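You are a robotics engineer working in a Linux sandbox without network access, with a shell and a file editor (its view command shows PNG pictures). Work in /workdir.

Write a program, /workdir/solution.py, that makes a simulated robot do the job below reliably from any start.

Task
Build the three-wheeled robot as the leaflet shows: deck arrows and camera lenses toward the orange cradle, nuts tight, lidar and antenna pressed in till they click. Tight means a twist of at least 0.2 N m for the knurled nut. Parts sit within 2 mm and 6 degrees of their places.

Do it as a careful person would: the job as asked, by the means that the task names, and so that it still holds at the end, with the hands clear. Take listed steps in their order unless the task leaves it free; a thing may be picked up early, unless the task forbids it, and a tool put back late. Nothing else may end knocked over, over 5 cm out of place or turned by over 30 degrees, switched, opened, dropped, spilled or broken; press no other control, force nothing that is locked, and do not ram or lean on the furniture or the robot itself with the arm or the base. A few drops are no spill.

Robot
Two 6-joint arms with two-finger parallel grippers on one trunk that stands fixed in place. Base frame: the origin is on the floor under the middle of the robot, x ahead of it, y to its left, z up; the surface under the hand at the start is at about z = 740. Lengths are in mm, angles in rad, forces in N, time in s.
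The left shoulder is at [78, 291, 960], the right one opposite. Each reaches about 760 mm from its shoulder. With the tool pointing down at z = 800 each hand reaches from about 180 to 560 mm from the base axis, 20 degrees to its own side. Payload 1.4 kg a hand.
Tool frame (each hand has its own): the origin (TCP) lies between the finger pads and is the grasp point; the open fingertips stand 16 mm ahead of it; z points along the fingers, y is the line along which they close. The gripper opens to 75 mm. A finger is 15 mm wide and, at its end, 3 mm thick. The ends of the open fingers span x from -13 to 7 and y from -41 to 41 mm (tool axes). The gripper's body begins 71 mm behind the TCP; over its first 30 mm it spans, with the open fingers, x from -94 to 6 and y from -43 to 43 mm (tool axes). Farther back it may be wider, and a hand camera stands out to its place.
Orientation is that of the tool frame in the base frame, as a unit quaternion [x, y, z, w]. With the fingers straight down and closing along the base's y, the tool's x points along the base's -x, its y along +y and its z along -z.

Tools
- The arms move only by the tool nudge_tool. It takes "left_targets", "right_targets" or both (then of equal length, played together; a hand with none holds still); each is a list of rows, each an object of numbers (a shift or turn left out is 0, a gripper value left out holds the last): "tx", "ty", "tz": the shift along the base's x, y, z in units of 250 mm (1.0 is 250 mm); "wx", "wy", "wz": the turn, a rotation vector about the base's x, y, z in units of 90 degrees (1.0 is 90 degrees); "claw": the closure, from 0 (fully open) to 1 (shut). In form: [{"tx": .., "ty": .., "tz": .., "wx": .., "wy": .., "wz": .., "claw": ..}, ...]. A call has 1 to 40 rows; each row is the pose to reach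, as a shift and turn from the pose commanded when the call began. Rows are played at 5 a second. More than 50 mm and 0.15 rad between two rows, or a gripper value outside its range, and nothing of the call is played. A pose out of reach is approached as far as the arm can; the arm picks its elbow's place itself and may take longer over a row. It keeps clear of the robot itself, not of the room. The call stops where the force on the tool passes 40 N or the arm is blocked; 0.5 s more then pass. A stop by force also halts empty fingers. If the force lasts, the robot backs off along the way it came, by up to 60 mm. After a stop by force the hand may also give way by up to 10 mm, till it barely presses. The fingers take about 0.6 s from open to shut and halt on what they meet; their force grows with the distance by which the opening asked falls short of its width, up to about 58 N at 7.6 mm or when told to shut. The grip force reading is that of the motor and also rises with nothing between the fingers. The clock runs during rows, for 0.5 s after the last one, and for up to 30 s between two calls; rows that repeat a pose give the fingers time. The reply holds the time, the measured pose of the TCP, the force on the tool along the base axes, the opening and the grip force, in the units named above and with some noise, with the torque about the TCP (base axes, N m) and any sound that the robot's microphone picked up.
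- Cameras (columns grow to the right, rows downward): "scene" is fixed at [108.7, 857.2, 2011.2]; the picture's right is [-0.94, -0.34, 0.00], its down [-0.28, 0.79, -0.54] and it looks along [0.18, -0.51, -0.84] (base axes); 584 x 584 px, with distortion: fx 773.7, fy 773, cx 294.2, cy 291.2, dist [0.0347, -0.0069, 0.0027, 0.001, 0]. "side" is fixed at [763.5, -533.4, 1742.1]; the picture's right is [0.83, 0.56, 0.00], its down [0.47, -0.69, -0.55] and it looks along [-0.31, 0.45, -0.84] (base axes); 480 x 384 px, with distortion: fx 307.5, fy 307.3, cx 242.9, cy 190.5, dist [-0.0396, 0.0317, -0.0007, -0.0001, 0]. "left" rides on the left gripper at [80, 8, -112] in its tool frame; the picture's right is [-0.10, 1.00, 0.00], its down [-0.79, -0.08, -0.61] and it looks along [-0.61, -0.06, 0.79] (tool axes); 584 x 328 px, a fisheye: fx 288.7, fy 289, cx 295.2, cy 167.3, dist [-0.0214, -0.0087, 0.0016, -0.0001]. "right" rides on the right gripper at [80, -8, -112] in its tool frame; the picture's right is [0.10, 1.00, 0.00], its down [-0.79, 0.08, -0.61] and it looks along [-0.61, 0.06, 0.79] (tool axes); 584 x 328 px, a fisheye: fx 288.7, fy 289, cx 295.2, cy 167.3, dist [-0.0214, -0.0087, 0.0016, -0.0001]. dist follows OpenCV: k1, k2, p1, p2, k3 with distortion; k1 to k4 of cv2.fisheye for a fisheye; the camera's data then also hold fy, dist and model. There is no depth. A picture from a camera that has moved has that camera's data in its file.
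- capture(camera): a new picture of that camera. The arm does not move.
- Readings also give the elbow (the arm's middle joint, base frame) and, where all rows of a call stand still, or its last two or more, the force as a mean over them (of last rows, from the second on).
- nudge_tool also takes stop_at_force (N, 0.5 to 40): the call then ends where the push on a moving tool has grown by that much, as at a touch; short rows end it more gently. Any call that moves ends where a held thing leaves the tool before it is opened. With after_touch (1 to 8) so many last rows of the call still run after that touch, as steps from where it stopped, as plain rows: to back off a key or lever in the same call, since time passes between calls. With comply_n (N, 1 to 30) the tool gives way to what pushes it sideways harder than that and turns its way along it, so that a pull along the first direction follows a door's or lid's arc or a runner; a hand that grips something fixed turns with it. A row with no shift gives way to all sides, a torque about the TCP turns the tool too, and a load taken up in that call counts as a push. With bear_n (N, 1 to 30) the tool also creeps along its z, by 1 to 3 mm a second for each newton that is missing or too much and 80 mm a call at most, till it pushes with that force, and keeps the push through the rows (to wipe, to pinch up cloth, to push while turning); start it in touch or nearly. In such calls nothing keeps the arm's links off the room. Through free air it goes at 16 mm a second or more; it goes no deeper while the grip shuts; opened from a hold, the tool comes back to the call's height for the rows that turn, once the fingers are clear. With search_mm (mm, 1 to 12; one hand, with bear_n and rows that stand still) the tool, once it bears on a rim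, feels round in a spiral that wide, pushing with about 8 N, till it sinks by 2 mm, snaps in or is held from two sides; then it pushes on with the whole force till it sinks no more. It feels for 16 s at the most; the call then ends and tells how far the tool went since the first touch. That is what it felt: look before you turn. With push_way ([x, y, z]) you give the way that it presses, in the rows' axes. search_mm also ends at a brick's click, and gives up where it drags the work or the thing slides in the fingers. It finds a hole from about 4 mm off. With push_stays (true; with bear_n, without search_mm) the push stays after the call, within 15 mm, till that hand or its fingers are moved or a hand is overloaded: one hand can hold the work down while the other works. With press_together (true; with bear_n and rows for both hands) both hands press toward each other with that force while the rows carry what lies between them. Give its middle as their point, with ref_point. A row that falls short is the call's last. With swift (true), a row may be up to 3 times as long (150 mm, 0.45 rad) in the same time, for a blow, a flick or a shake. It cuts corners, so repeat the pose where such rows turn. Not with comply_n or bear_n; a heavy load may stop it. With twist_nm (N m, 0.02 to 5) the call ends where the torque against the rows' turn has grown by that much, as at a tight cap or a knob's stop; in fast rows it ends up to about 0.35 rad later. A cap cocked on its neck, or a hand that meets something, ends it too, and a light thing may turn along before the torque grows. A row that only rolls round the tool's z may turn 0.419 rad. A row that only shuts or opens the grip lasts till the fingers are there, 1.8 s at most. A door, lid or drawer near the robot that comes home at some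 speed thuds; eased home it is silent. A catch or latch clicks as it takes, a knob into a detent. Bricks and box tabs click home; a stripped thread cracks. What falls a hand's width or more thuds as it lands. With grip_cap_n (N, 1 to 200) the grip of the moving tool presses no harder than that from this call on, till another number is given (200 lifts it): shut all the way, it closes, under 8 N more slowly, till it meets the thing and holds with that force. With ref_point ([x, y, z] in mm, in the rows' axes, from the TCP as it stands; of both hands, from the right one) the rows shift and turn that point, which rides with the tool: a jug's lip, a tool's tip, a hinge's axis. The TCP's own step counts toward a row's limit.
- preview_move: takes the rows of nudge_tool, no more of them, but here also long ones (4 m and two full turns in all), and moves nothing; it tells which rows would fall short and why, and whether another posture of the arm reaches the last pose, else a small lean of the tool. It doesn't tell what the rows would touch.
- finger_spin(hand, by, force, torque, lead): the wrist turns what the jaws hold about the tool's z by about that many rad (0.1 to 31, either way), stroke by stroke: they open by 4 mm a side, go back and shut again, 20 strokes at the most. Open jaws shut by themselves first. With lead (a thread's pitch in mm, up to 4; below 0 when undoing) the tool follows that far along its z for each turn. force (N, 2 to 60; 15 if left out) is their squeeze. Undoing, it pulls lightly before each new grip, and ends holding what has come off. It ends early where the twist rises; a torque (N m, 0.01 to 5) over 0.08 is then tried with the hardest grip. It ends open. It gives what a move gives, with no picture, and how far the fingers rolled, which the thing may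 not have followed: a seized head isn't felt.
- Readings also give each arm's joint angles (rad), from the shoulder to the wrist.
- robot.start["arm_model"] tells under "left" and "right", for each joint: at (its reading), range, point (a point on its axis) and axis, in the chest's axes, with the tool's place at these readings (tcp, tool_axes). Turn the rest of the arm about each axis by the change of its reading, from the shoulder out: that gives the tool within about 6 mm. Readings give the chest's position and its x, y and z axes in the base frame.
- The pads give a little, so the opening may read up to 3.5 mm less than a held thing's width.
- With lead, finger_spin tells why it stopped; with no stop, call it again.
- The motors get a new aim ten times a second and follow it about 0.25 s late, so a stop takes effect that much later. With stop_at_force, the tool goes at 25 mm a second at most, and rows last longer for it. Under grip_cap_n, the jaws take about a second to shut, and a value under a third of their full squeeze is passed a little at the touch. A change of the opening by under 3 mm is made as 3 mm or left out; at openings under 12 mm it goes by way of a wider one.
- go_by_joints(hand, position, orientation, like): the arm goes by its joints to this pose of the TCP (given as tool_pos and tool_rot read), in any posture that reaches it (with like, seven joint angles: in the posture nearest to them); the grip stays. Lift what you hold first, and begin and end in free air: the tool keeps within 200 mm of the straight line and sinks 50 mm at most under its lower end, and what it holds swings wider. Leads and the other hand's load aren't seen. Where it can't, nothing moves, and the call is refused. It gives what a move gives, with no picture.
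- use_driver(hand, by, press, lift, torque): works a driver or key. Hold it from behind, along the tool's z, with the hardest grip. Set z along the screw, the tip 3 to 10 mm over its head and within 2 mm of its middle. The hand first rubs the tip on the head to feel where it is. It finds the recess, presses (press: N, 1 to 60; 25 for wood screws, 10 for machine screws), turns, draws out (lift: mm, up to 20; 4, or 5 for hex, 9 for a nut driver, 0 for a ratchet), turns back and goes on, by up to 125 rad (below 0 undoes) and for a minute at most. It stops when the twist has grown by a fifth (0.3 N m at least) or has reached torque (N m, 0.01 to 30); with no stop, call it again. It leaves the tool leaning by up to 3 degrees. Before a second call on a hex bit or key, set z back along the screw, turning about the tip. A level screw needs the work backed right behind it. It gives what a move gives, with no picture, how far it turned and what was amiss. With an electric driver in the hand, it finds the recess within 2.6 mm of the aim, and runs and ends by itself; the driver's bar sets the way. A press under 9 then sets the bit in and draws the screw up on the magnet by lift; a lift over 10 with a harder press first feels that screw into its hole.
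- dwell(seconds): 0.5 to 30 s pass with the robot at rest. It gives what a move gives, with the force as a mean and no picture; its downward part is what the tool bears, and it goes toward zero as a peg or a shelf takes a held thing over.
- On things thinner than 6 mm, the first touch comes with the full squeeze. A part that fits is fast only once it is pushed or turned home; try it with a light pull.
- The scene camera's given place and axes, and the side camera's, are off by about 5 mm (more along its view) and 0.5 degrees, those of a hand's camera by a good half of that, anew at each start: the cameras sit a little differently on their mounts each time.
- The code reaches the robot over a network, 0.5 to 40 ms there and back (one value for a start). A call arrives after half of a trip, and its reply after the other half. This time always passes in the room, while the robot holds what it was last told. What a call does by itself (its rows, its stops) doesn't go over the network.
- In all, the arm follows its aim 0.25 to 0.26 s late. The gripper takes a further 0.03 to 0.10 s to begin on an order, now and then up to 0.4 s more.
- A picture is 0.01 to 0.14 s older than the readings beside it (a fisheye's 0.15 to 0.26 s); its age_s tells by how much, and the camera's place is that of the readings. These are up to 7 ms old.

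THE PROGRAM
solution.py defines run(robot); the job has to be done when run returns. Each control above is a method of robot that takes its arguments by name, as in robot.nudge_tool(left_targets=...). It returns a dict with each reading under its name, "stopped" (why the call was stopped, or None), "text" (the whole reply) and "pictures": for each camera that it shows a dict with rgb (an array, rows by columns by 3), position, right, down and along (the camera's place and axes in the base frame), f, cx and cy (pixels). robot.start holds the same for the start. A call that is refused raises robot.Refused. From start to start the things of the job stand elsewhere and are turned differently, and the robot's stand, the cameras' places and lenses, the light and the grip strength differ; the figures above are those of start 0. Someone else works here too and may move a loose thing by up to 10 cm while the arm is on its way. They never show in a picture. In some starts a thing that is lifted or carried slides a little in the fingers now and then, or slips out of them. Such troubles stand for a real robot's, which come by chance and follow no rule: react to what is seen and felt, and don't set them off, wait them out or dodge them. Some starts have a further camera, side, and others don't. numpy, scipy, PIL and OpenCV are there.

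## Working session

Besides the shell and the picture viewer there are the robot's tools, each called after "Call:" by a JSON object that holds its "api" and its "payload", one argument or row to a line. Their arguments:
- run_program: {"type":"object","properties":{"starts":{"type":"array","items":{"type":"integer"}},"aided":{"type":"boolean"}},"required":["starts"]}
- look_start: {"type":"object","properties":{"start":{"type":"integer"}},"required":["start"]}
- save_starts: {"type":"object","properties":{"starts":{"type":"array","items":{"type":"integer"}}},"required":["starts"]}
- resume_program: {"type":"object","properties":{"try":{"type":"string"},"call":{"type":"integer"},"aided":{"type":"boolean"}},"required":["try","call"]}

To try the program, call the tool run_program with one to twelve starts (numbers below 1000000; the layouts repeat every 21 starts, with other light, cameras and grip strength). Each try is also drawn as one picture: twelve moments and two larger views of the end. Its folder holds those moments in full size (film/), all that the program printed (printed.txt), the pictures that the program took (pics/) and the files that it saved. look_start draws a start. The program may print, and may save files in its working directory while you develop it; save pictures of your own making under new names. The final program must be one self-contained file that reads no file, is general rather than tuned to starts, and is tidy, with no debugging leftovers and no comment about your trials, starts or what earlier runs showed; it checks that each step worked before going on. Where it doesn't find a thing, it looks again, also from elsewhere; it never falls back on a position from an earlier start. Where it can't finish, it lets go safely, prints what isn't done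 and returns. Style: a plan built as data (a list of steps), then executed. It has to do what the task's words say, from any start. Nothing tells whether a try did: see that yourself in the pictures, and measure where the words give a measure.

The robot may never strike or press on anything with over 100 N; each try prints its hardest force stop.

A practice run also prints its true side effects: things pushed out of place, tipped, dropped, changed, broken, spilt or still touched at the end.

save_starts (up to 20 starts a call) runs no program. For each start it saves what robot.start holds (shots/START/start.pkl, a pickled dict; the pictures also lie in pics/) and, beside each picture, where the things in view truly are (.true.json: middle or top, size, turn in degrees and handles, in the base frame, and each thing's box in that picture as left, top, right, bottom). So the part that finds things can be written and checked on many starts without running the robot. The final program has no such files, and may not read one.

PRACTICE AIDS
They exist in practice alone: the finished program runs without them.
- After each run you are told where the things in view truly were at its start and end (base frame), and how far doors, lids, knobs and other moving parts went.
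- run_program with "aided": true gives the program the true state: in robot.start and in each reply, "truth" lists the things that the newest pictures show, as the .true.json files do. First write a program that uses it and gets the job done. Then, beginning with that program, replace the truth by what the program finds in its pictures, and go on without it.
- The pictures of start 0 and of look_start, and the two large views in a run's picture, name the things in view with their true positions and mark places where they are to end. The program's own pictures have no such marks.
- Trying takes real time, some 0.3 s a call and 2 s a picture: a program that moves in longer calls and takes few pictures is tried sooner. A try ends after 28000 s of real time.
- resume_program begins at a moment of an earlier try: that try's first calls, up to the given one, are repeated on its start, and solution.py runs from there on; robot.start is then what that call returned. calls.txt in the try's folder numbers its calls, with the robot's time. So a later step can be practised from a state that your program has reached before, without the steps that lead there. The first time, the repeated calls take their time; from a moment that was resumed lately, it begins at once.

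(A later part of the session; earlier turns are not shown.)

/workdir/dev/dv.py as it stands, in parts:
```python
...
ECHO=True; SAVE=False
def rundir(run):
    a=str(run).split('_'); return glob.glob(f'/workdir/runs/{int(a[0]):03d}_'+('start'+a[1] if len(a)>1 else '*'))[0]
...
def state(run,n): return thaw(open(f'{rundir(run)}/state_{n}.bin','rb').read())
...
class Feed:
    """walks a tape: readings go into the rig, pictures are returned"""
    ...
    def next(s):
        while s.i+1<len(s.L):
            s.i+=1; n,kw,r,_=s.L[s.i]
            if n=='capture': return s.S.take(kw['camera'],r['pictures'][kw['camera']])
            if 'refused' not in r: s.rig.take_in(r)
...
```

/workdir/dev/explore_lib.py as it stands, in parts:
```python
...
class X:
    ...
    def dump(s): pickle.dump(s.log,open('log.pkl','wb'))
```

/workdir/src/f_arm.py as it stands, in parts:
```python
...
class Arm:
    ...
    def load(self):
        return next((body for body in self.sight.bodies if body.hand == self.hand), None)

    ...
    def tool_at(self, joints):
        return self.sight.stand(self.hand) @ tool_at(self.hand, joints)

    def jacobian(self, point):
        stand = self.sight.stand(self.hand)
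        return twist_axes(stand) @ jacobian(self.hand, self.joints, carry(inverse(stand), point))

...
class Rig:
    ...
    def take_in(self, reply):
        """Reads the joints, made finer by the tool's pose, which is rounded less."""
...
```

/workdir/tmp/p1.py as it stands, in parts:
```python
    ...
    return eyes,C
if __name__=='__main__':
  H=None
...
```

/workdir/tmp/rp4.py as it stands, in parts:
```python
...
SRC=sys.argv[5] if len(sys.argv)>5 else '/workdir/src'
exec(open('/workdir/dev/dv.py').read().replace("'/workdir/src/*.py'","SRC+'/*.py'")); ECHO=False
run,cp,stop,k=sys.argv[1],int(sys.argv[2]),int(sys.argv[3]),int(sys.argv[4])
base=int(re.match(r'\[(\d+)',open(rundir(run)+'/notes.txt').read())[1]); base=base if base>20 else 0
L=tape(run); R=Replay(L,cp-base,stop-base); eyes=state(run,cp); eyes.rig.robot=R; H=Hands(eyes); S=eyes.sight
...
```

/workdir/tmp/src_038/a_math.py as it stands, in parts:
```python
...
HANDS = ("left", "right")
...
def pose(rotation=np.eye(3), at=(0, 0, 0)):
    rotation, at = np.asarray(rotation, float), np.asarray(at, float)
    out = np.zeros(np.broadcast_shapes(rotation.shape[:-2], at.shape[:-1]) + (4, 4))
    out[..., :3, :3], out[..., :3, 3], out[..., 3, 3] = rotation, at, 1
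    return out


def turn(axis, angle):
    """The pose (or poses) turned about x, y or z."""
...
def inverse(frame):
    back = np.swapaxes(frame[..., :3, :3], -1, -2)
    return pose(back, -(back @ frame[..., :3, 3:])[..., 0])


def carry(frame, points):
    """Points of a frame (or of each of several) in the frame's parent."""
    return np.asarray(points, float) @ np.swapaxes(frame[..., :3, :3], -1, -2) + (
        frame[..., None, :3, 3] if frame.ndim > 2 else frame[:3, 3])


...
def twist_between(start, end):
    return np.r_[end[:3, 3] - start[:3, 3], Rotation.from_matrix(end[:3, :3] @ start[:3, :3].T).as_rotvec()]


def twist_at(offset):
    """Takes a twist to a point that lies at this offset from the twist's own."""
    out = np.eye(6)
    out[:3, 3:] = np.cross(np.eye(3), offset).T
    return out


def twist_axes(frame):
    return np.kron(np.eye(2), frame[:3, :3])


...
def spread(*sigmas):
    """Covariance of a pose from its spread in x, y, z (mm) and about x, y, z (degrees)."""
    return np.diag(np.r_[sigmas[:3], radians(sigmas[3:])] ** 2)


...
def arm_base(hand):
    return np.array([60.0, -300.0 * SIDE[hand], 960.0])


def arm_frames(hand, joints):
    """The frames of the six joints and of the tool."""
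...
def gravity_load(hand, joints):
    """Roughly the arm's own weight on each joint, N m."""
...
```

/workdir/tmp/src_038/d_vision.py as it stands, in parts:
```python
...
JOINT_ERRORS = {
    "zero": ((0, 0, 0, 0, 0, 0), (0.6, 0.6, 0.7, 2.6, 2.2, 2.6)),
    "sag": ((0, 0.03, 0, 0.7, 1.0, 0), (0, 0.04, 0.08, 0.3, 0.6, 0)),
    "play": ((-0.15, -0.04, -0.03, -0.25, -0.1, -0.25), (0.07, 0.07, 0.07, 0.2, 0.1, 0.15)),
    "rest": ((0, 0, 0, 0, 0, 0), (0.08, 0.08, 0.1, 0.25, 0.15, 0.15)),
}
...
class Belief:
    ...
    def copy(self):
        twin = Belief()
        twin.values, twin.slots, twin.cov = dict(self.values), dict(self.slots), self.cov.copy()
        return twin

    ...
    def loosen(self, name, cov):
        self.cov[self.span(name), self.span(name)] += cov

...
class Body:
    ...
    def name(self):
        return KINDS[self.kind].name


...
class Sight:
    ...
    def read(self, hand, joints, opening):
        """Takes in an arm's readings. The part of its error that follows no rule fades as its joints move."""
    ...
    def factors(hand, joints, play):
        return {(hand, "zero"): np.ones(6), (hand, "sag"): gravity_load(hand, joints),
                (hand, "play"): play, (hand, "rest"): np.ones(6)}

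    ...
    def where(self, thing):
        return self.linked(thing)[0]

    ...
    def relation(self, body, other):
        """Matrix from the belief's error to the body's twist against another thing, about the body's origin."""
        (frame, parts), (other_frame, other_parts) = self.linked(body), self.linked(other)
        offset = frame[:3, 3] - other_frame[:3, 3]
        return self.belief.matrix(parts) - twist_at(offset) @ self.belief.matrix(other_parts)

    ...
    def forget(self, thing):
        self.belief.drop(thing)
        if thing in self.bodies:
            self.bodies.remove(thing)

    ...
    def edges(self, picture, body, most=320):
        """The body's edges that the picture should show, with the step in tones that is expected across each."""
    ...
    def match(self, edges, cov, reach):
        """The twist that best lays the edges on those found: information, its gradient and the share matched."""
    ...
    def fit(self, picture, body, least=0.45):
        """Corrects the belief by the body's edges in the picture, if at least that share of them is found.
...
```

```bash
cd /workdir; cat > tmp/c1.py <<'EOF'
"""c1.py RUN...: camera poses against the chassis, loosely fitted, with the joints; saved for model studies"""
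import sys,re
exec(open('/workdir/dev/dv.py').read()); ECHO=False
out=[]
run=sys.argv[1]; stop=int(sys.argv[2])
base=int(re.match(r'\[(\d+)',open(rundir(run)+'/notes.txt').read())[1]); base=base if base>20 else 0
eyes=state(sys.argv[3],int(sys.argv[4])); S=eyes.sight
for b in list(S.bodies):
    if b.kind not in ('chassis','jig','racks','trunk','leaflet'): S.forget(b)
F=Feed(run,eyes.rig); 
if not base: eyes.rig.take_in(F.start)
C=S.where(eyes.chassis)
while (p:=F.next()) and F.i+base<=stop:
    if p.camera in HANDS:
        prior=S.belief; S.belief=prior.copy()
        S.belief.loosen(p,np.diag(radians([.3,.3,.4,1.2,.8,.8])**2))
        e=S.edges(p,eyes.chassis)
        if e is not None and len(e.index)>130:
            before=S.where(p); sh=S.fit(p,eyes.chassis,0.55)
            if sh:
                T=C@inverse(S.where(eyes.chassis))@S.where(p); rel=S.relation(eyes.chassis,p); cov=rel@S.belief.cov@rel.T
                out.append(dict(call=F.i+base,hand=p.camera,q=p.posture.joints,play=p.posture.factors[p.camera,'play'],read=p.read_pose,T=T,cov=cov,C=C,share=sh))
                tw=twist_between(before,T)
                print(F.i+base,p.camera,round(sh,2),len(e.index),np.degrees(p.posture.joints).round(),gravity_load(p.camera,p.posture.joints)[1:5].round(2),tw[:3].round(1),np.degrees(tw[3:]).round(2))
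        S.belief=prior
    S.forget(p)
pickle.dump(out,open(f'tmp/cam_{run}.pkl','wb'))
for h in HANDS:
    for k in ('zero','sag','play'): print(h,k,np.degrees(S.belief.values[h,k]).round(2))
    print(h,'mount',(twist_between(np.eye(4),S.belief.values[h,'mount'])*np.repeat([1,57.3],3)).round(2),'base',(twist_between(pose(at=arm_base(h)),S.belief.values[h,'base'])*np.repeat([1,57.3],3)).round(2))
EOF
OMP_NUM_THREADS=1 python tmp/c1.py 037 490 037 464 | grep -v "^[0-9]* right" | sed 's/  */ /g';OMP_NUM_THREADS=1 python tmp/c1.py 038 274 037 464 | grep "^[0-9]* left" | sed 's/  */ /g'; cat src/a_math.py | sed -n 70,153p
```

```text
3 left 0.78 320 [-34. -9. 100. 68. -0. 0.] [3.55 4.77 0.27 0. ] [-1.8 1.8 0.4] [ 0.44 0.67 -0.38]
9 left 0.85 320 [-25. 37. 65. 65. -4. -73.] [9.49 4.74 0.11 0. ] [-2.3 2.3 1.6] [ 0.19 0.43 -0.4 ]
12 left 0.82 320 [-29. 42. 53. 77. 9. -8.] [ 9.79 4.53 -0.03 -0.07] [ 1.3 2.4 -1.3] [ 0.41 -0.12 -0.11]
15 left 0.75 320 [-11. 36. 68. 71. 23. 62.] [ 9.17 4.56 -0.08 -0.15] [-0.5 0.8 1. ] [ 0.11 0.16 -0.43]
63 left 0.84 320 [ 7. 38. 94. 37. 3. 7.] [ 9.08 4.24 0.07 -0.02] [0.7 0.8 0.1] [ 0. -0.08 -0.38]
66 left 0.86 320 [ 7. 38. 95. 35. 3. 7.] [ 9.07 4.19 0.07 -0.02] [1.4 0.8 0.2] [ 0.09 -0.13 -0.58]
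72 left 0.82 320 [ 7. 37. 94. 37. 3. 7.] [ 8.97 4.23 0.05 -0.02] [0.2 1.3 0.3] [-0.01 0.17 -0.33]
91 left 0.73 320 [ 22. 27. 103. 40. 6. 19.] [ 7.85 4.22 0.01 -0.04] [ 0.9 1.7 -0.9] [ 0.02 -0.07 -0.18]
94 left 0.74 320 [ 22. 29. 108. 36. 6. 20.] [ 7.74 3.93 -0.04 -0.03] [ 1.4 2. -0.1] [ 0.18 -0.04 -0.22]
100 left 0.75 320 [ 22. 27. 106. 40. 6. 20.] [ 7.61 4.06 -0.06 -0.03] [ 0.1 1.9 -0.2] [ 0.04 0.22 -0.29]
150 left 0.79 261 [ 18. 39. 111. -13. 16. 35.] [ 9.08 4.15 0.79 -0.08] [-0.7 0.8 0.5] [-0.07 0.13 0.18]
153 left 0.79 254 [ 18. 39. 110. -14. 17. 37.] [ 9.14 4.12 0.8 -0.08] [-0.6 0.5 0.2] [-0.14 0.16 0.08]
159 left 0.77 269 [ 19. 39. 108. -10. 18. 37.] [ 9.21 4.24 0.78 -0.09] [-0.6 -0.8 -0.6] [-0.43 0.36 -0.26]
190 left 0.57 320 [-32. 64. 51. 34. 3. 32.] [12.23 5.11 0.53 -0.01] [ 3.5 0.4 -0.7] [-0.35 -0.9 0.69]
207 left 0.57 320 [-32. 68. 45. 37. 3. 32.] [12.44 5.12 0.52 -0.01] [ 5.6 1.8 -1.1] [-0.64 -1.27 1.18]
233 left 0.6 320 [-32. 67. 44. 38. 3. 32.] [12.41 5.12 0.51 -0.01] [ 5. 2.3 -2.6] [-0.48 -1.03 0.98]
248 left 0.65 317 [-33. 57. 62. 25. 1. 31.] [11.74 5.14 0.63 0. ] [-0.2 -0.6 1.5] [-0.13 -0.07 0.08]
364 left 0.72 189 [ 44. 34. 111. 11. 36. 30.] [ 8.36 3.95 0.35 -0.23] [-1.5 -0.9 0.4] [-0.33 0.56 0.29]
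371 left 0.7 161 [ 45. 35. 108. 11. 38. 30.] [ 8.55 4.07 0.38 -0.23] [-1.2 -1.1 -0.5] [-0.45 0.36 0.03]
374 left 0.72 140 [ 40. 30. 122. -8. 28. 30.] [ 7.77 3.84 0.61 -0.16] [-2.1 -0.4 -0.9] [-0.3 0.46 0.32]
377 left 0.72 138 [ 40. 31. 121. -8. 29. 30.] [ 7.85 3.78 0.61 -0.17] [-1.8 -0.7 -1.6] [-0.49 0.42 0.09]
394 left 0.71 181 [-1. 28. 87. 58. 10. 75.] [ 8.26 4.53 -0.04 -0.05] [-0.2 -0.9 0.2] [-0.11 0.39 -0.73]
429 left 0.65 190 [41. 38. 96. 30. 29. 34.] [ 9.14 4.25 0.17 -0.19] [-0.7 -0.3 -0.6] [-0.28 0.15 -0.08]
432 left 0.65 177 [40. 39. 96. 28. 28. 34.] [ 9.2 4.24 0.18 -0.19] [-1.2 0.3 -1. ] [-0.1 0.18 0.12]
441 left 0.69 195 [40. 37. 97. 28. 28. 33.] [ 9. 4.25 0.19 -0.18] [-1.8 -0.9 0. ] [-0.5 0.52 0.13]
444 left 0.61 320 [-15. 51. 71. 39. -18. -76.] [10.84 4.66 0.23 0.11] [-0.1 -1.6 0.8] [-0. -0.06 -0.32]
481 left 0.63 164 [-16. 43. 76. 18. 23. 17.] [10.64 5.28 0.76 -0.12] [-0.5 1.6 0.1] [ 0.26 0.2 -0.01]
485 left 0.75 162 [-17. 39. 85. 8. 22. 18.] [10.21 5.25 0.85 -0.11] [-1.3 0.8 9.7] [-0.41 0.16 -0.58]
left zero [ 0.09 -1.69 2.04 -8.23 0.16 1.29]
left sag [0. 0.16 0.01 0.25 0.46 0. ]
left play [-0.11 -0. -0. -0.09 -0.1 -0.09]
left mount [-0.78 -2.04 2.24 0.28 0.16 0.15] base [-16.18 0.07 9.05 0.34 -0.18 0.01]
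right zero [-0.45 0.24 0.31 0.23 -1.76 3.03]
right sag [0. 0.04 0.01 0.57 0.5 0. ]
right play [-0.07 -0.06 -0.05 -0.05 -0.1 -0.08]
right mount [-0.1 0.57 1.8 -0.07 0.66 0.06] base [ 8.64 -2.43 -2.93 -0.1 -0.95 -0.01]
63 left 0.83 320 [ 7. 38. 94. 36. 3. 8.] [ 9.08 4.25 0.07 -0.02] [0.5 1.9 0.1] [ 0.06 -0.04 -0.14]
66 left 0.85 320 [ 7. 38. 94. 35. 3. 7.] [ 9.08 4.19 0.07 -0.02] [ 1.4 0.9 -0.1] [ 0.07 -0.19 -0.43]
72 left 0.82 320 [ 7. 37. 94. 38. 3. 7.] [ 8.99 4.24 0.05 -0.02] [0.3 1.2 0.5] [-0.01 0.15 -0.29]
91 left 0.76 320 [ 22. 27. 106. 39. 5. 20.] [ 7.65 4.11 -0.01 -0.03] [ 0.7 2. -0.2] [ 0.01 -0.04 -0.18]
94 left 0.76 320 [ 22. 28. 108. 35. 5. 20.] [ 7.7 3.95 -0.02 -0.03] [ 1.4 2.1 -0.8] [ 0.06 -0.08 -0.39]
100 left 0.74 320 [ 22. 26. 107. 40. 5. 20.] [ 7.57 4.07 -0.05 -0.03] [0.3 1.5 0.1] [-0.04 0.24 -0.17]
121 left 0.69 320 [21. 49. 75. 41. 18. 38.] [10.48 4.52 0.13 -0.11] [1. 1.1 1. ] [ 0.09 -0.24 0.17]
124 left 0.66 320 [21. 50. 75. 41. 17. 40.] [10.52 4.5 0.13 -0.11] [1.9 0.4 0.9] [ 0.09 -0.33 -0.13]
131 left 0.68 320 [21. 49. 74. 43. 18. 40.] [10.49 4.5 0.1 -0.11] [ 0.5 -0.1 0.3] [-0.22 0.01 -0.12]
135 left 0.56 320 [-39. 38. 96. 27. 9. 18.] [ 9.17 4.26 0.21 -0.06] [-1.4 -2.2 -0.5] [-0.09 -0.05 -0.38]
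142 left 0.59 320 [-39. 37. 95. 30. 9. 17.] [ 9.13 4.39 0.23 -0.06] [-2.1 0.1 0.3] [ 0.25 0.23 -0.22]
169 left 0.6 320 [-11. 56. 60. 42. 41. 79.] [11.39 4.83 0.28 -0.25] [ 4.1 2.1 -0.4] [-0.34 -0.69 0.19]
203 left 0.67 320 [-21. 62. 51. 59. -39. -78.] [11.55 4.54 -0.05 0.26] [ 5.6 3.7 -1.1] [ 0.04 -0.77 -0.82]
222 left 0.55 320 [-17. 28. 132. -8. 43. 44.] [ 6.78 3.08 0.4 -0.25] [-1.7 1.3 -1.6] [ 0.37 0.6 -0.16]
230 left 0.55 320 [-16. 25. 129. 2. 45. 49.] [ 6.75 3.37 0.32 -0.27] [-1.1 2.1 -1.7] [0.42 0.42 0.01]
233 left 0.62 187 [-17. 42. 76. 19. 21. 16.] [10.59 5.27 0.75 -0.11] [-0.3 1.2 1.4] [-0.14 0.14 -0.37]
237 left 0.67 201 [-16. 39. 85. 9. 21. 17.] [10.17 5.24 0.84 -0.1 ] [-0.6 0. 2. ] [-0.04 0.02 -0.94]
255 left 0.69 174 [-17. 41. 77. 19. 21. 17.] [10.44 5.28 0.75 -0.11] [-1. 1.4 4.9] [-0.25 0.26 -0.37]
def twist_between(start, end):
    return np.r_[end[:3, 3] - start[:3, 3], Rotation.from_matrix(end[:3, :3] @ start[:3, :3].T).as_rotvec()]


def twist_at(offset):
    """Takes a twist to a point that lies at this offset from the twist's own."""
    out = np.eye(6)
    out[:3, 3:] = np.cross(np.eye(3), offset).T
    return out


def twist_axes(frame):
    return np.kron(np.eye(2), frame[:3, :3])


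def unit(vectors):
    return vectors / np.maximum(norm(vectors, axis=-1, keepdims=True), 1e-12)


def spread(*sigmas):
    """Covariance of a pose from its spread in x, y, z (mm) and about x, y, z (degrees)."""
    return np.diag(np.r_[sigmas[:3], radians(sigmas[3:])] ** 2)


# ---------------------------------------------------------------- arm geometry

SIDE = {"left": -1, "right": 1}
JOINT_LOW = np.array([-2.55, -1.535, 0.035, -1.535, -1.535, -2.059])
JOINT_HIGH = np.array([2.55, 2.059, 3.054, 1.535, 1.535, 2.059])
LINKS = np.array([(0, 0, 0), (20, 0, 0), (0, 0, 264), (-60, 0, 245), (0, 0, 74), (0, 0, 0), (44, 0, 166.3)], float)
JOINT_AXES = "zyyyxz"


def arm_base(hand):
    return np.array([60.0, -300.0 * SIDE[hand], 960.0])


def arm_frames(hand, joints):
    """The frames of the six joints and of the tool."""
    frame, frames = pose(at=arm_base(hand)), []
    for k, axis in enumerate(JOINT_AXES):
        frame = frame @ pose(at=LINKS[k]) @ turn(axis, joints[..., k])
        frames.append(frame)
    return frames + [frame @ pose(at=LINKS[6])]


def tool_at(hand, joints):
    return arm_frames(hand, joints)[-1]


def jacobian(hand, joints, point):
    frames = arm_frames(hand, joints)
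    axes = np.array([frame[:3, "xyz".index(axis)] for frame, axis in zip(frames, JOINT_AXES)])
    levers = point - np.array([frame[:3, 3] for frame in frames[:6]])
    return np.vstack([np.cross(axes, levers).T, axes.T])


def joints_for(hand, tool):
    """Joint angles for tool poses; nan where the arm is too short."""
    wrist = tool[..., :3, 3] - tool[..., :3, :3] @ LINKS[6] - arm_base(hand)
    heading = np.arctan2(wrist[..., 1], wrist[..., 0])
    m = turn("z", -heading) @ tool
    pitch = np.arctan2(m[..., 0, 2], m[..., 2, 2]) % (2 * np.pi)
    out = np.hypot(wrist[..., 0], wrist[..., 1]) - LINKS[1, 0] - LINKS[4, 2] * np.sin(pitch)
    high = wrist[..., 2] - LINKS[4, 2] * np.cos(pitch)
    upper, fore = norm(LINKS[2]), norm(LINKS[3])
    cosine = (out ** 2 + high ** 2 - upper ** 2 - fore ** 2) / (2 * upper * fore)
    bend = np.arccos(np.where(abs(cosine) <= 1, cosine, np.nan))
    shoulder = np.arctan2(out, high) - np.arctan2(fore * np.sin(bend), upper + fore * np.cos(bend))
    elbow = bend + np.arctan2(-LINKS[3, 0], LINKS[3, 2])
    return np.stack([heading, shoulder, elbow, pitch - shoulder - elbow,
                     -np.arcsin(np.clip(m[..., 1, 2], -1, 1)), np.arctan2(m[..., 1, 0], m[..., 1, 1])], -1)


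def gravity_load(hand, joints):
    """Roughly the arm's own weight on each joint, N m."""
    frames = arm_frames(hand, joints)
    masses = [(1, 1.4, (0, 0, 132)), (2, 1.0, (-45, 0, 125)), (3, 0.45, (45, 0, 65)), (5, 0.9, (3, 0, 50))]
    load = np.zeros(6)
    for link, mass, middle in masses:
        load[:link + 1] -= 0.00981 * mass * jacobian(hand, joints, carry(frames[link], middle))[2, :link + 1]
    return load
```

```bash
cd /workdir; for d in runs/0[1-3]*; do echo $d $(ls $d | grep state_ | sed 's/state_//;s/.bin//' | sort -n | tr '\n' ' ') "| pics" $(ls $d/pics 2>/dev/null | grep -c png) "| first" $(head -1 $d/notes.txt 2>/dev/null | cut -c1-12); done
```

```text
runs/010_start10 17 | pics 15 | first [4 5s] chass
runs/010_start2 17 | pics 16 | first [4 5s] chass
runs/010_start7 | pics 9 | first [4 5s] chass
runs/011_start10 17 | pics 15 | first [4 5s] fi
runs/011_start2 17 42 | pics 24 | first [4 5s] fi
runs/012_start0 17 | pics 13 | first [4 9s] fi
runs/012_start10 17 41 | pics 24 | first [4 9s] fi
runs/012_start12 17 41 | pics 24 | first [4 7s] fi
runs/012_start13 17 42 | pics 24 | first [4 10s] f
runs/012_start3 17 | pics 14 | first [4 8s] fi
runs/012_start5 17 41 | pics 24 | first [4 7s] fi
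runs/012_start7 18 43 | pics 24 | first [4 8s] fi
runs/012_start9 17 | pics 16 | first [4 8s] fi
runs/013_start14 41 55 245 | pics 71 | first [4 5s] fi
runs/014_start14 | pics 24 | first [57 87s]
runs/015_start14 71 101 | pics 44 | first [41 50s] ===
runs/016_start14 105 138 | pics 15 | first [71 34s] ===
runs/017_start14 | pics 4 | first [138 76s] ==
runs/018_start14 180 239 274 310 341 383 415 450 485 517 | pics 87 | first [138 3s] ===
runs/019_start14 541 567 | pics 7 | first [517 522s] p
runs/020_start14 63 77 81 87 | pics 13 | first [41 4s] plan
runs/021_start14 75 | pics 9 | first [41 4s] plan
runs/022_start14 84 | pics 17 | first [41 4s] plan
runs/023_start14 | pics 15 | first [41 3s] plan
runs/024_start14 360 | pics 48 | first [41 3s] plan
runs/025_start14 86 248 | pics 33 | first [41 3s] ===
runs/026_start14 121 192 264 397 | pics 47 | first [42 5s] prob
runs/027_start11 61 97 195 236 424 460 | pics 127 | first [6 13s] f
runs/028_start16 60 | pics 30 | first [6 15s] f
runs/029_start16 61 91 168 206 246 284 322 356 395 515 550 583 620 650 | pics 610 | first [6 13s] f
runs/030_start14 | pics 4 | first [0 0s] [[ 10
runs/031_start13 61 | pics 79 | first [6 7s] fi
runs/032_start13 | pics 11 | first [61 57s] ===
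runs/033_start13 | pics 20 | first [61 3s] ===
runs/034_start13 234 | pics 54 | first [61 3s] ===
runs/035_start95 61 100 154 191 228 281 313 350 390 439 476 512 543 575 696 782 891 974 1019 1064 | pics 219 | first [6 12s] f
runs/036_start95 | pics 0 | first
runs/037_start115 60 147 248 464 669 | pics 235 | first [6 10s] f
runs/038_start115 118 183 216 | pics 52 | first [60 48s] ===
```

```bash
cd /workdir; export OMP_NUM_THREADS=1; (python tmp/c1.py 035 900 035 512 > tmp/c035.txt; python tmp/c1.py 027 460 027 424 > tmp/c027.txt; python tmp/c1.py 034 400 034 234 > tmp/c034.txt) & (python tmp/c1.py 029 650 029 583 > tmp/c029.txt; python tmp/c1.py 031 300 034 234 > tmp/c031.txt); wait; for r in 035 027 029 031 034; do echo == $r; wc -l tmp/c$r.txt; tail -8 tmp/c$r.txt | sed 's/  */ /g'; done
```

```text
== 035
41 tmp/c035.txt
left zero [-0.01 0.43 -0.61 -0.54 -0.52 2.8 ]
left sag [0. 0.05 0.03 0.59 0.91 0. ]
left play [-0.12 -0.05 -0.01 -0.05 -0.07 -0.06]
left mount [-2.07 -3.72 0.48 -0.05 -0.27 0.09] base [-8.87 -1.12 -1.43 0.06 -0.88 0. ]
right zero [ 0.47 0.37 0.32 -1.83 1.23 2.56]
right sag [ 0. 0.04 -0. 0.54 1.13 0. ]
right play [-0.06 -0.04 -0.04 -0.05 -0.03 -0.07]
right mount [-1.37 0.64 -0.93 -0.04 -0.07 0.4 ] base [-7.76 0.82 -1.8 0.27 -1.11 0.02]
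== 027
43 tmp/c027.txt
left zero [-0.37 0.34 -0.17 -0.91 -0.54 2.69]
left sag [0. 0.04 0.03 0.57 1.11 0. ]
left play [-0.15 -0.02 -0.02 -0.06 -0.1 -0.05]
left mount [-1.17 -0.74 -6.64 0.25 0.18 0.05] base [ 0.89 0.93 -0.35 0.12 -0.87 -0.01]
right zero [ 0.25 0.09 0.18 -1.76 1.29 2.78]
right sag [0. 0.04 0.02 0.63 0.78 0. ]
right play [-0.06 -0.04 -0.03 -0.07 -0.12 -0.09]
right mount [ 2.89 -1.6 -4.3 -0.12 0.11 0.06] base [-4.6 2.22 -1.91 0.23 -0.96 0.01]
== 029
22 tmp/c029.txt
left zero [ 0.15 0.13 -0.09 0.77 1.37 -0.79]
left sag [0. 0.04 0. 0.59 1.16 0. ]
left play [-0.1 -0.06 -0.04 -0.04 -0.06 -0.06]
left mount [ 1.14 -0.28 4.88 -0.07 0.31 0.3 ] base [ 2.73 3.56 0.44 0.3 -0.46 -0. ]
right zero [ 0.03 1. -0.02 -0.19 0.67 1.92]
right sag [0. 0.04 0.04 0.47 1.28 0. ]
right play [-0.06 -0.07 -0.01 -0.03 -0.06 -0.08]
right mount [-0.65 -0.62 -4.6 0.17 0.15 0.3 ] base [-1.92 -1.01 -0.67 0.11 -1.41 -0.01]
== 031
25 tmp/c031.txt
left zero [-0.02 0.76 0.17 -1.62 -0.13 0.99]
left sag [0. 0.03 0.01 0.41 0.04 0. ]
left play [-0.21 -0.04 -0.02 -0.01 -0.15 -0.05]
left mount [ 0.87 -1.42 1.34 -0.15 0.24 0.04] base [-8.93 -0.04 0.81 0.07 -1.16 -0. ]
right zero [ 0.45 0.02 -0.8 4.62 2.45 -0.45]
right sag [0. 0.05 0.02 0.7 0.84 0. ]
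right play [-0.17 -0.13 -0.07 -0.03 -0.12 -0.11]
right mount [-0.9 1.67 0.92 -0.04 0.18 -0.01] base [12.16 3.54 -6.47 0.22 -0.22 -0. ]
== 034
42 tmp/c034.txt
left zero [-0.02 0.76 0.17 -1.62 -0.13 0.99]
left sag [0. 0.03 0.01 0.41 0.04 0. ]
left play [-0.21 -0.04 -0.02 -0.01 -0.15 -0.05]
left mount [ 0.87 -1.42 1.34 -0.15 0.24 0.04] base [-8.93 -0.04 0.81 0.07 -1.16 -0. ]
right zero [ 0.45 0.02 -0.8 4.62 2.45 -0.45]
right sag [0. 0.05 0.02 0.7 0.84 0. ]
right play [-0.17 -0.13 -0.07 -0.03 -0.12 -0.11]
right mount [-0.9 1.67 0.92 -0.04 0.18 -0.01] base [12.16 3.54 -6.47 0.22 -0.22 -0. ]
```

```bash
cd /workdir; export OMP_NUM_THREADS=1; cat > tmp/c2.py <<'EOF'
import sys,re
exec(open('/workdir/dev/dv.py').read()); ECHO=False
SETS=[(('035',),('035',512)),(('027',),('027',424)),(('029',),('029',583)),(('031','034'),('034',234)),(('037','038'),('037',464))]+eval(os.environ.get('MORE','[]'))
data=[]
for runs,st in SETS:
    S=state(*st).sight; rows=[r for run in runs for r in pickle.load(open(f'tmp/cam_{run}.pkl','rb')) if r['share']>0.56]
    for h in HANDS:
        kept=[]
        for r in rows:
            if r['hand']==h and all(abs(r['q']-k['q']).max()>radians(7) for k in kept): kept.append(r)
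        V=S.belief.values; obs=[]
        for r in kept:
            q=r['q']; g=gravity_load(h,q); err=V[h,'zero']+V[h,'sag']*g+V[h,'play']*r['play']
            stand=V[h,'base']@pose(at=-arm_base(h)); nom=inverse(tool_at(h,q))@r['read']
            parent=stand@tool_at(h,q+err)@nom; P=parent@V[h,'mount']
            J=twist_axes(stand)@jacobian(h,q+err,carry(inverse(stand),P[:3,3]))
            Jb=twist_at(P[:3,3]-V[h,'base'][:3,3]); Jm=twist_axes(parent); Jc=twist_at(P[:3,3]-r['C'][:3,3])
            y=twist_between(P,r['T'])+J@(err-radians(JOINT_ERRORS['sag'][0])*g-radians(JOINT_ERRORS['play'][0])*r['play'])
            y+=Jb@twist_between(pose(at=arm_base(h))@turn('y',radians(-.85)),V[h,'base'])+Jm@twist_between(np.eye(4),V[h,'mount'])
            frames=[stand@f for f in arm_frames(h,q+err)]
            obs.append(dict(y=y,J=J,Jb=Jb,Jm=Jm,Jc=Jc,q=q,g=g,play=r['play'],R=Jc@r['cov']@Jc.T,frames=frames,P=P))
        data.append((runs[0],h,obs)); print(runs,h,len(obs))
pickle.dump(data,open('tmp/camdata.pkl','wb'))
EOF
python tmp/c2.py; cat > tmp/c3.py <<'EOF'
exec(open('/workdir/dev/dv.py').read()); ECHO=False
from scipy.linalg import block_diag
from scipy.optimize import minimize
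data=pickle.load(open('tmp/camdata.pkl','rb'))
MID=radians([0,40,90,30,0,0])
def feats(o,name):
    q=o['q']; J=o['J']
    if name=='zero': return J
    if name=='sag': return J*o['g']
    if name=='play': return J*o['play']
    if name=='slope': return J*(q-MID)
    if name=='quad': return J*(q-MID)**2
    if name[:3] in('sin','cos'): return J*getattr(np,name[:3])(int(name[3:])*q)
    if name=='base': return o['Jb']*np.repeat([1,1],3)
    if name=='mount': return o['Jm']
    if name[:4]=='link':
        f=o['frames'][int(name[4])]; return twist_at(o['P'][:3,3]-f[:3,3])@twist_axes(f)
BASE=dict(zero=radians(JOINT_ERRORS['zero'][1]),sag=radians(JOINT_ERRORS['sag'][1]),play=radians(JOINT_ERRORS['play'][1]),
  base=np.r_[8,8,3,radians([.4,.5,.1])],mount=np.r_[1.8,1.8,3.5,radians([.25]*3)])
def evidence(model,rest,show=False):
    tot=[]
    for run,h,obs in data:
        if not obs: continue
        A=np.vstack([np.hstack([feats(o,n)*s for n,s in model.items()]) for o in obs]); y=np.concatenate([o['y'] for o in obs])
        N=block_diag(*[o['R']+(o['J']*rest**2)@o['J'].T+o['Jc']@spread(.4,.4,.1,.03,.03,.25)@o['Jc'].T for o in obs])
        K=A@A.T+N; a=np.linalg.solve(K,y); tot.append(-.5*(y@a+np.linalg.slogdet(K)[1]))
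        if show:
            x=(A.T@a).reshape(-1,6); print(run,h,len(obs),'chi2/n',round(y@a/len(y),2),' '.join(f"{n} {np.round(v*s*(np.repeat([1,57.3],3) if n in('base','mount') or n[:4]=='link' else 57.3),2)}" for (n,s),v in zip(model.items(),x) if n in show))
    return np.array(tot)
REST=radians(JOINT_ERRORS['rest'][1])
if __name__=='__main__':
    e0=evidence(BASE,REST,('zero','base'))
    def t(label,extra,rest=REST):
        e=evidence({**BASE,**extra},rest)-e0; print(label,round(e.sum(),1),e.round(0))
    for f in (.5,.7,1.5): t(f'rest x{f}',{},REST*f)
    for j in range(6):
        one=np.eye(6)[j]
        for s in (.5,1.5): t(f'slope{j+1} {s}',dict(slope=one*radians(s)))
        t(f'quad{j+1}',dict(quad=one*radians(.7)))
        for k in (1,2,3): t(f'harm{k} j{j+1}',{f'sin{k}':one*radians(.8/k),f'cos{k}':one*radians(.8/k)})
        t(f'sag j{j+1}',dict(sag=BASE['sag']*(1+3*one)))
        t(f'zero j{j+1}',dict(zero=BASE['zero']*(1+2*one)))
    for k in range(6): t(f'link{k} mm',{f'link{k}':np.r_[2,2,2,0,0,0]}); t(f'link{k} deg',{f'link{k}':np.r_[0,0,0,radians([.4]*3)]})
EOF
python tmp/c3.py | sed 's/  */ /g'
```

```text
('035',) left 10
('035',) right 12
('027',) left 12
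('027',) right 16
('029',) left 8
('029',) right 6
('031', '034') left 20
('031', '034') right 15
('037', '038') left 20
('037', '038') right 13
035 left 10 chi2/n 0.48 zero [-0.16 0.31 -0.06 -0.95 -0.53 3.09] base [-7.51 -0.14 -0.65 -0.03 -0.02 -0. ]
035 right 12 chi2/n 0.35 zero [ 0.41 0.21 0.17 -1.78 1.17 2.95] base [-7.92 0.86 -1.04 -0.01 -0.08 0.01]
027 left 12 chi2/n 0.27 zero [-0.37 0.4 -0.07 -0.89 -0.56 2.54] base [ 0.79 0.62 -0.86 0.01 -0.15 -0.01]
027 right 16 chi2/n 0.29 zero [ 0.31 0.1 0.09 -1.72 1.19 2.89] base [-4.43 2.06 -1.79 0.15 -0.1 0.01]
029 left 8 chi2/n 0.45 zero [ 0.29 0.51 -0.13 0.7 1.31 -0.69] base [2.41 2.74 0.39 0.11 0.09 0.01]
029 right 6 chi2/n 0.36 zero [ 0.02 0.61 0.15 -0.14 0.63 2.01] base [-0.91 -1.97 -0.89 -0.15 -0.31 0. ]
031 left 20 chi2/n 1.78 zero [-0.82 0.46 0.54 -1.83 -0.22 1.09] base [-4.82 7.13 0.3 0.21 -0.17 -0.02]
031 right 15 chi2/n 2.01 zero [-0.56 0.86 -0.7 4.64 2.05 -0.24] base [ 5.71 9.04 -4.35 -0.05 -0.19 -0.02]
037 left 20 chi2/n 3.32 zero [ 0.1 -1.34 1.91 -7.68 0.3 1.42] base [-15.29 1.41 5.58 0.4 0.48 0. ]
037 right 13 chi2/n 0.53 zero [-0.59 0.27 0.08 0.3 -1.9 2.81] base [ 7.44 -1.48 -2.09 -0.23 -0.22 -0.02]
rest x0.5 -225.7 [ 1. 8. 7. 7. 1. 3. -31. -31. -188. -2.]
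rest x0.7 -93.7 [ 1. 5. 5. 6. 1. 2. -15. -15. -84. 1.]
rest x1.5 36.1 [ -4. -8. -8. -11. -4. -3. 11. 11. 59. -6.]
slope1 0.5 -8.6 [-1. -1. -1. -1. -0. -0. -1. -1. -1. -0.]
slope1 1.5 -18.4 [-2. -2. -2. -2. -1. -1. -2. -2. -2. -1.]
quad1 -10.2 [-0. -1. -2. -2. -1. -0. -1. -2. -1. -1.]
harm1 j1 -16.7 [-1. -2. -2. -3. -1. -1. -2. -2. -2. -1.]
harm2 j1 -16.7 [-1. -1. -2. -3. -0. -0. -2. -2. -3. -1.]
harm3 j1 -15.8 [-1. -1. -2. -2. -0. -0. -2. -2. -3. -1.]
sag j1 0.0 [0. 0. 0. 0. 0. 0. 0. 0. 0. 0.]
zero j1 -8.1 [-1. -1. -1. -1. -1. -1. -0. -1. -1. -1.]
slope2 0.5 14.8 [-1. -1. -1. -1. -1. -0. -1. -0. 20. -1.]
slope2 1.5 9.6 [-2. -2. -2. -2. -2. -1. -2. -1. 24. -2.]
quad2 4.2 [-1. -1. -1. -1. -1. -1. -1. -1. 10. -1.]
harm1 j2 17.4 [-2. -1. -1. -2. -1. -1. -2. -0. 28. -1.]
harm2 j2 18.1 [-2. -2. -1. -2. -1. -1. -2. -1. 30. -1.]
harm3 j2 14.9 [-2. -2. -1. -2. -1. -1. -1. -1. 27. -1.]
sag j2 -9.0 [-1. -1. -1. -1. -1. -1. -1. -1. 1. -1.]
zero j2 -3.1 [-1. -1. -1. -1. -0. -0. -1. 0. 2. -1.]
slope3 0.5 -6.1 [-1. -1. -1. -1. -1. -1. 1. -0. -1. -1.]
slope3 1.5 -16.1 [-2. -2. -2. -2. -2. -2. 0. -1. -2. -2.]
quad3 -9.1 [-1. -1. -1. -1. -1. -1. -1. -1. 0. -1.]
harm1 j3 -14.9 [-2. -2. -2. -2. -1. -1. -0. -1. -2. -2.]
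harm2 j3 -15.3 [-2. -2. -2. -2. -1. -1. -1. -1. -1. -2.]
harm3 j3 -14.4 [-2. -2. -2. -2. -1. -1. -2. -2. 0. -1.]
sag j3 -7.5 [-1. -1. -1. -1. -1. -1. -1. -1. -0. -1.]
zero j3 -4.4 [-1. -1. -1. -1. -1. -1. -1. -0. 3. -1.]
slope4 0.5 -6.2 [-0. -1. -1. -1. -0. -1. -1. -1. -1. -1.]
slope4 1.5 -15.5 [-1. -2. -1. -1. -1. -1. -2. -2. -2. -2.]
quad4 -1.5 [-1. -0. -0. -0. -0. -0. -0. -1. 3. -1.]
harm1 j4 -6.8 [-1. -1. -1. -1. -0. -1. -1. -1. 3. -1.]
harm2 j4 -5.0 [-1. -1. -1. -1. -0. -1. -1. -1. 3. -1.]
harm3 j4 -0.8 [-1. -1. -1. -1. -0. -0. -1. -0. 6. -1.]
sag j4 -5.8 [-0. -1. -0. -1. -1. -1. -1. 1. -1. -1.]
zero j4 -4.8 [-1. -1. -1. -1. -1. -1. -1. 0. 3. -1.]
slope5 0.5 -3.5 [-0. -1. -1. -0. -0. -0. -0. 0. -0. -0.]
slope5 1.5 -12.0 [-1. -1. -2. -1. -1. -1. -1. -0. -1. -1.]
quad5 -1.9 [-1. -0. -1. -0. 0. -0. -1. -1. 2. -0.]
harm1 j5 -5.7 [-1. -1. -1. -1. -0. -1. -1. 1. 1. -1.]
harm2 j5 -5.4 [-1. -1. -2. -1. -0. -1. -1. 0. 2. -1.]
harm3 j5 -5.8 [-1. -1. -1. -1. -0. -1. -2. 0. 1. -1.]
sag j5 -7.9 [-1. -1. -1. -1. -1. -1. -1. -0. -1. -1.]
zero j5 -9.7 [-1. -1. -1. -1. -1. -1. -1. -1. -1. -1.]
slope6 0.5 -8.8 [-1. -2. -1. -2. -0. -1. 2. -1. -2. -2.]
slope6 1.5 -19.3 [-2. -3. -3. -3. -1. -2. 1. -2. -3. -3.]
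quad6 -0.9 [-2. -2. -1. -2. -2. -2. 2. 11. -2. -2.]
harm1 j6 -6.9 [-3. -3. -1. -3. -1. -1. 2. 9. -3. -3.]
harm2 j6 -2.5 [-2. -2. -1. -2. -2. -1. 1. 11. -2. -2.]
harm3 j6 4.6 [-1. -1. -1. -2. 0. -1. 3. 10. -1. -2.]
sag j6 0.0 [0. 0. 0. 0. 0. 0. 0. 0. 0. 0.]
zero j6 -7.7 [-0. -1. -1. -1. -1. -1. -1. -1. -1. -1.]
link0 mm -7.3 [-1. -1. -1. -1. -0. -0. -1. -0. -0. -1.]
link0 deg 7.7 [-0. -0. -1. -1. -0. -0. -1. 12. -0. -1.]
link1 mm 20.8 [-1. -1. -1. -1. -1. -1. -1. 1. 28. -1.]
link1 deg -3.0 [-1. -1. -2. -1. -1. -1. -2. 3. 4. -1.]
link2 mm -7.0 [-1. -1. -2. -1. -1. -1. -1. 0. 1. -1.]
link2 deg 10.4 [-1. -2. -2. 0. -1. -1. -2. 18. 2. -1.]
link3 mm 1.3 [-1. -1. -1. -1. -1. -1. 1. 1. 7. -1.]
link3 deg -2.2 [-0. -0. -0. -0. -0. -0. -1. -0. 1. -0.]
link4 mm 0.6 [-1. -2. -1. -2. -1. -1. 1. -1. 9. -1.]
link4 deg -3.3 [-0. -1. -1. -1. 0. -0. -1. 1. -1. -0.]
link5 mm -4.2 [ 0. -0. -0. -0. -0. -1. -1. -1. -0. -1.]
link5 deg -4.2 [-1. -1. -1. -1. -0. -0. -1. 1. -1. 1.]
```

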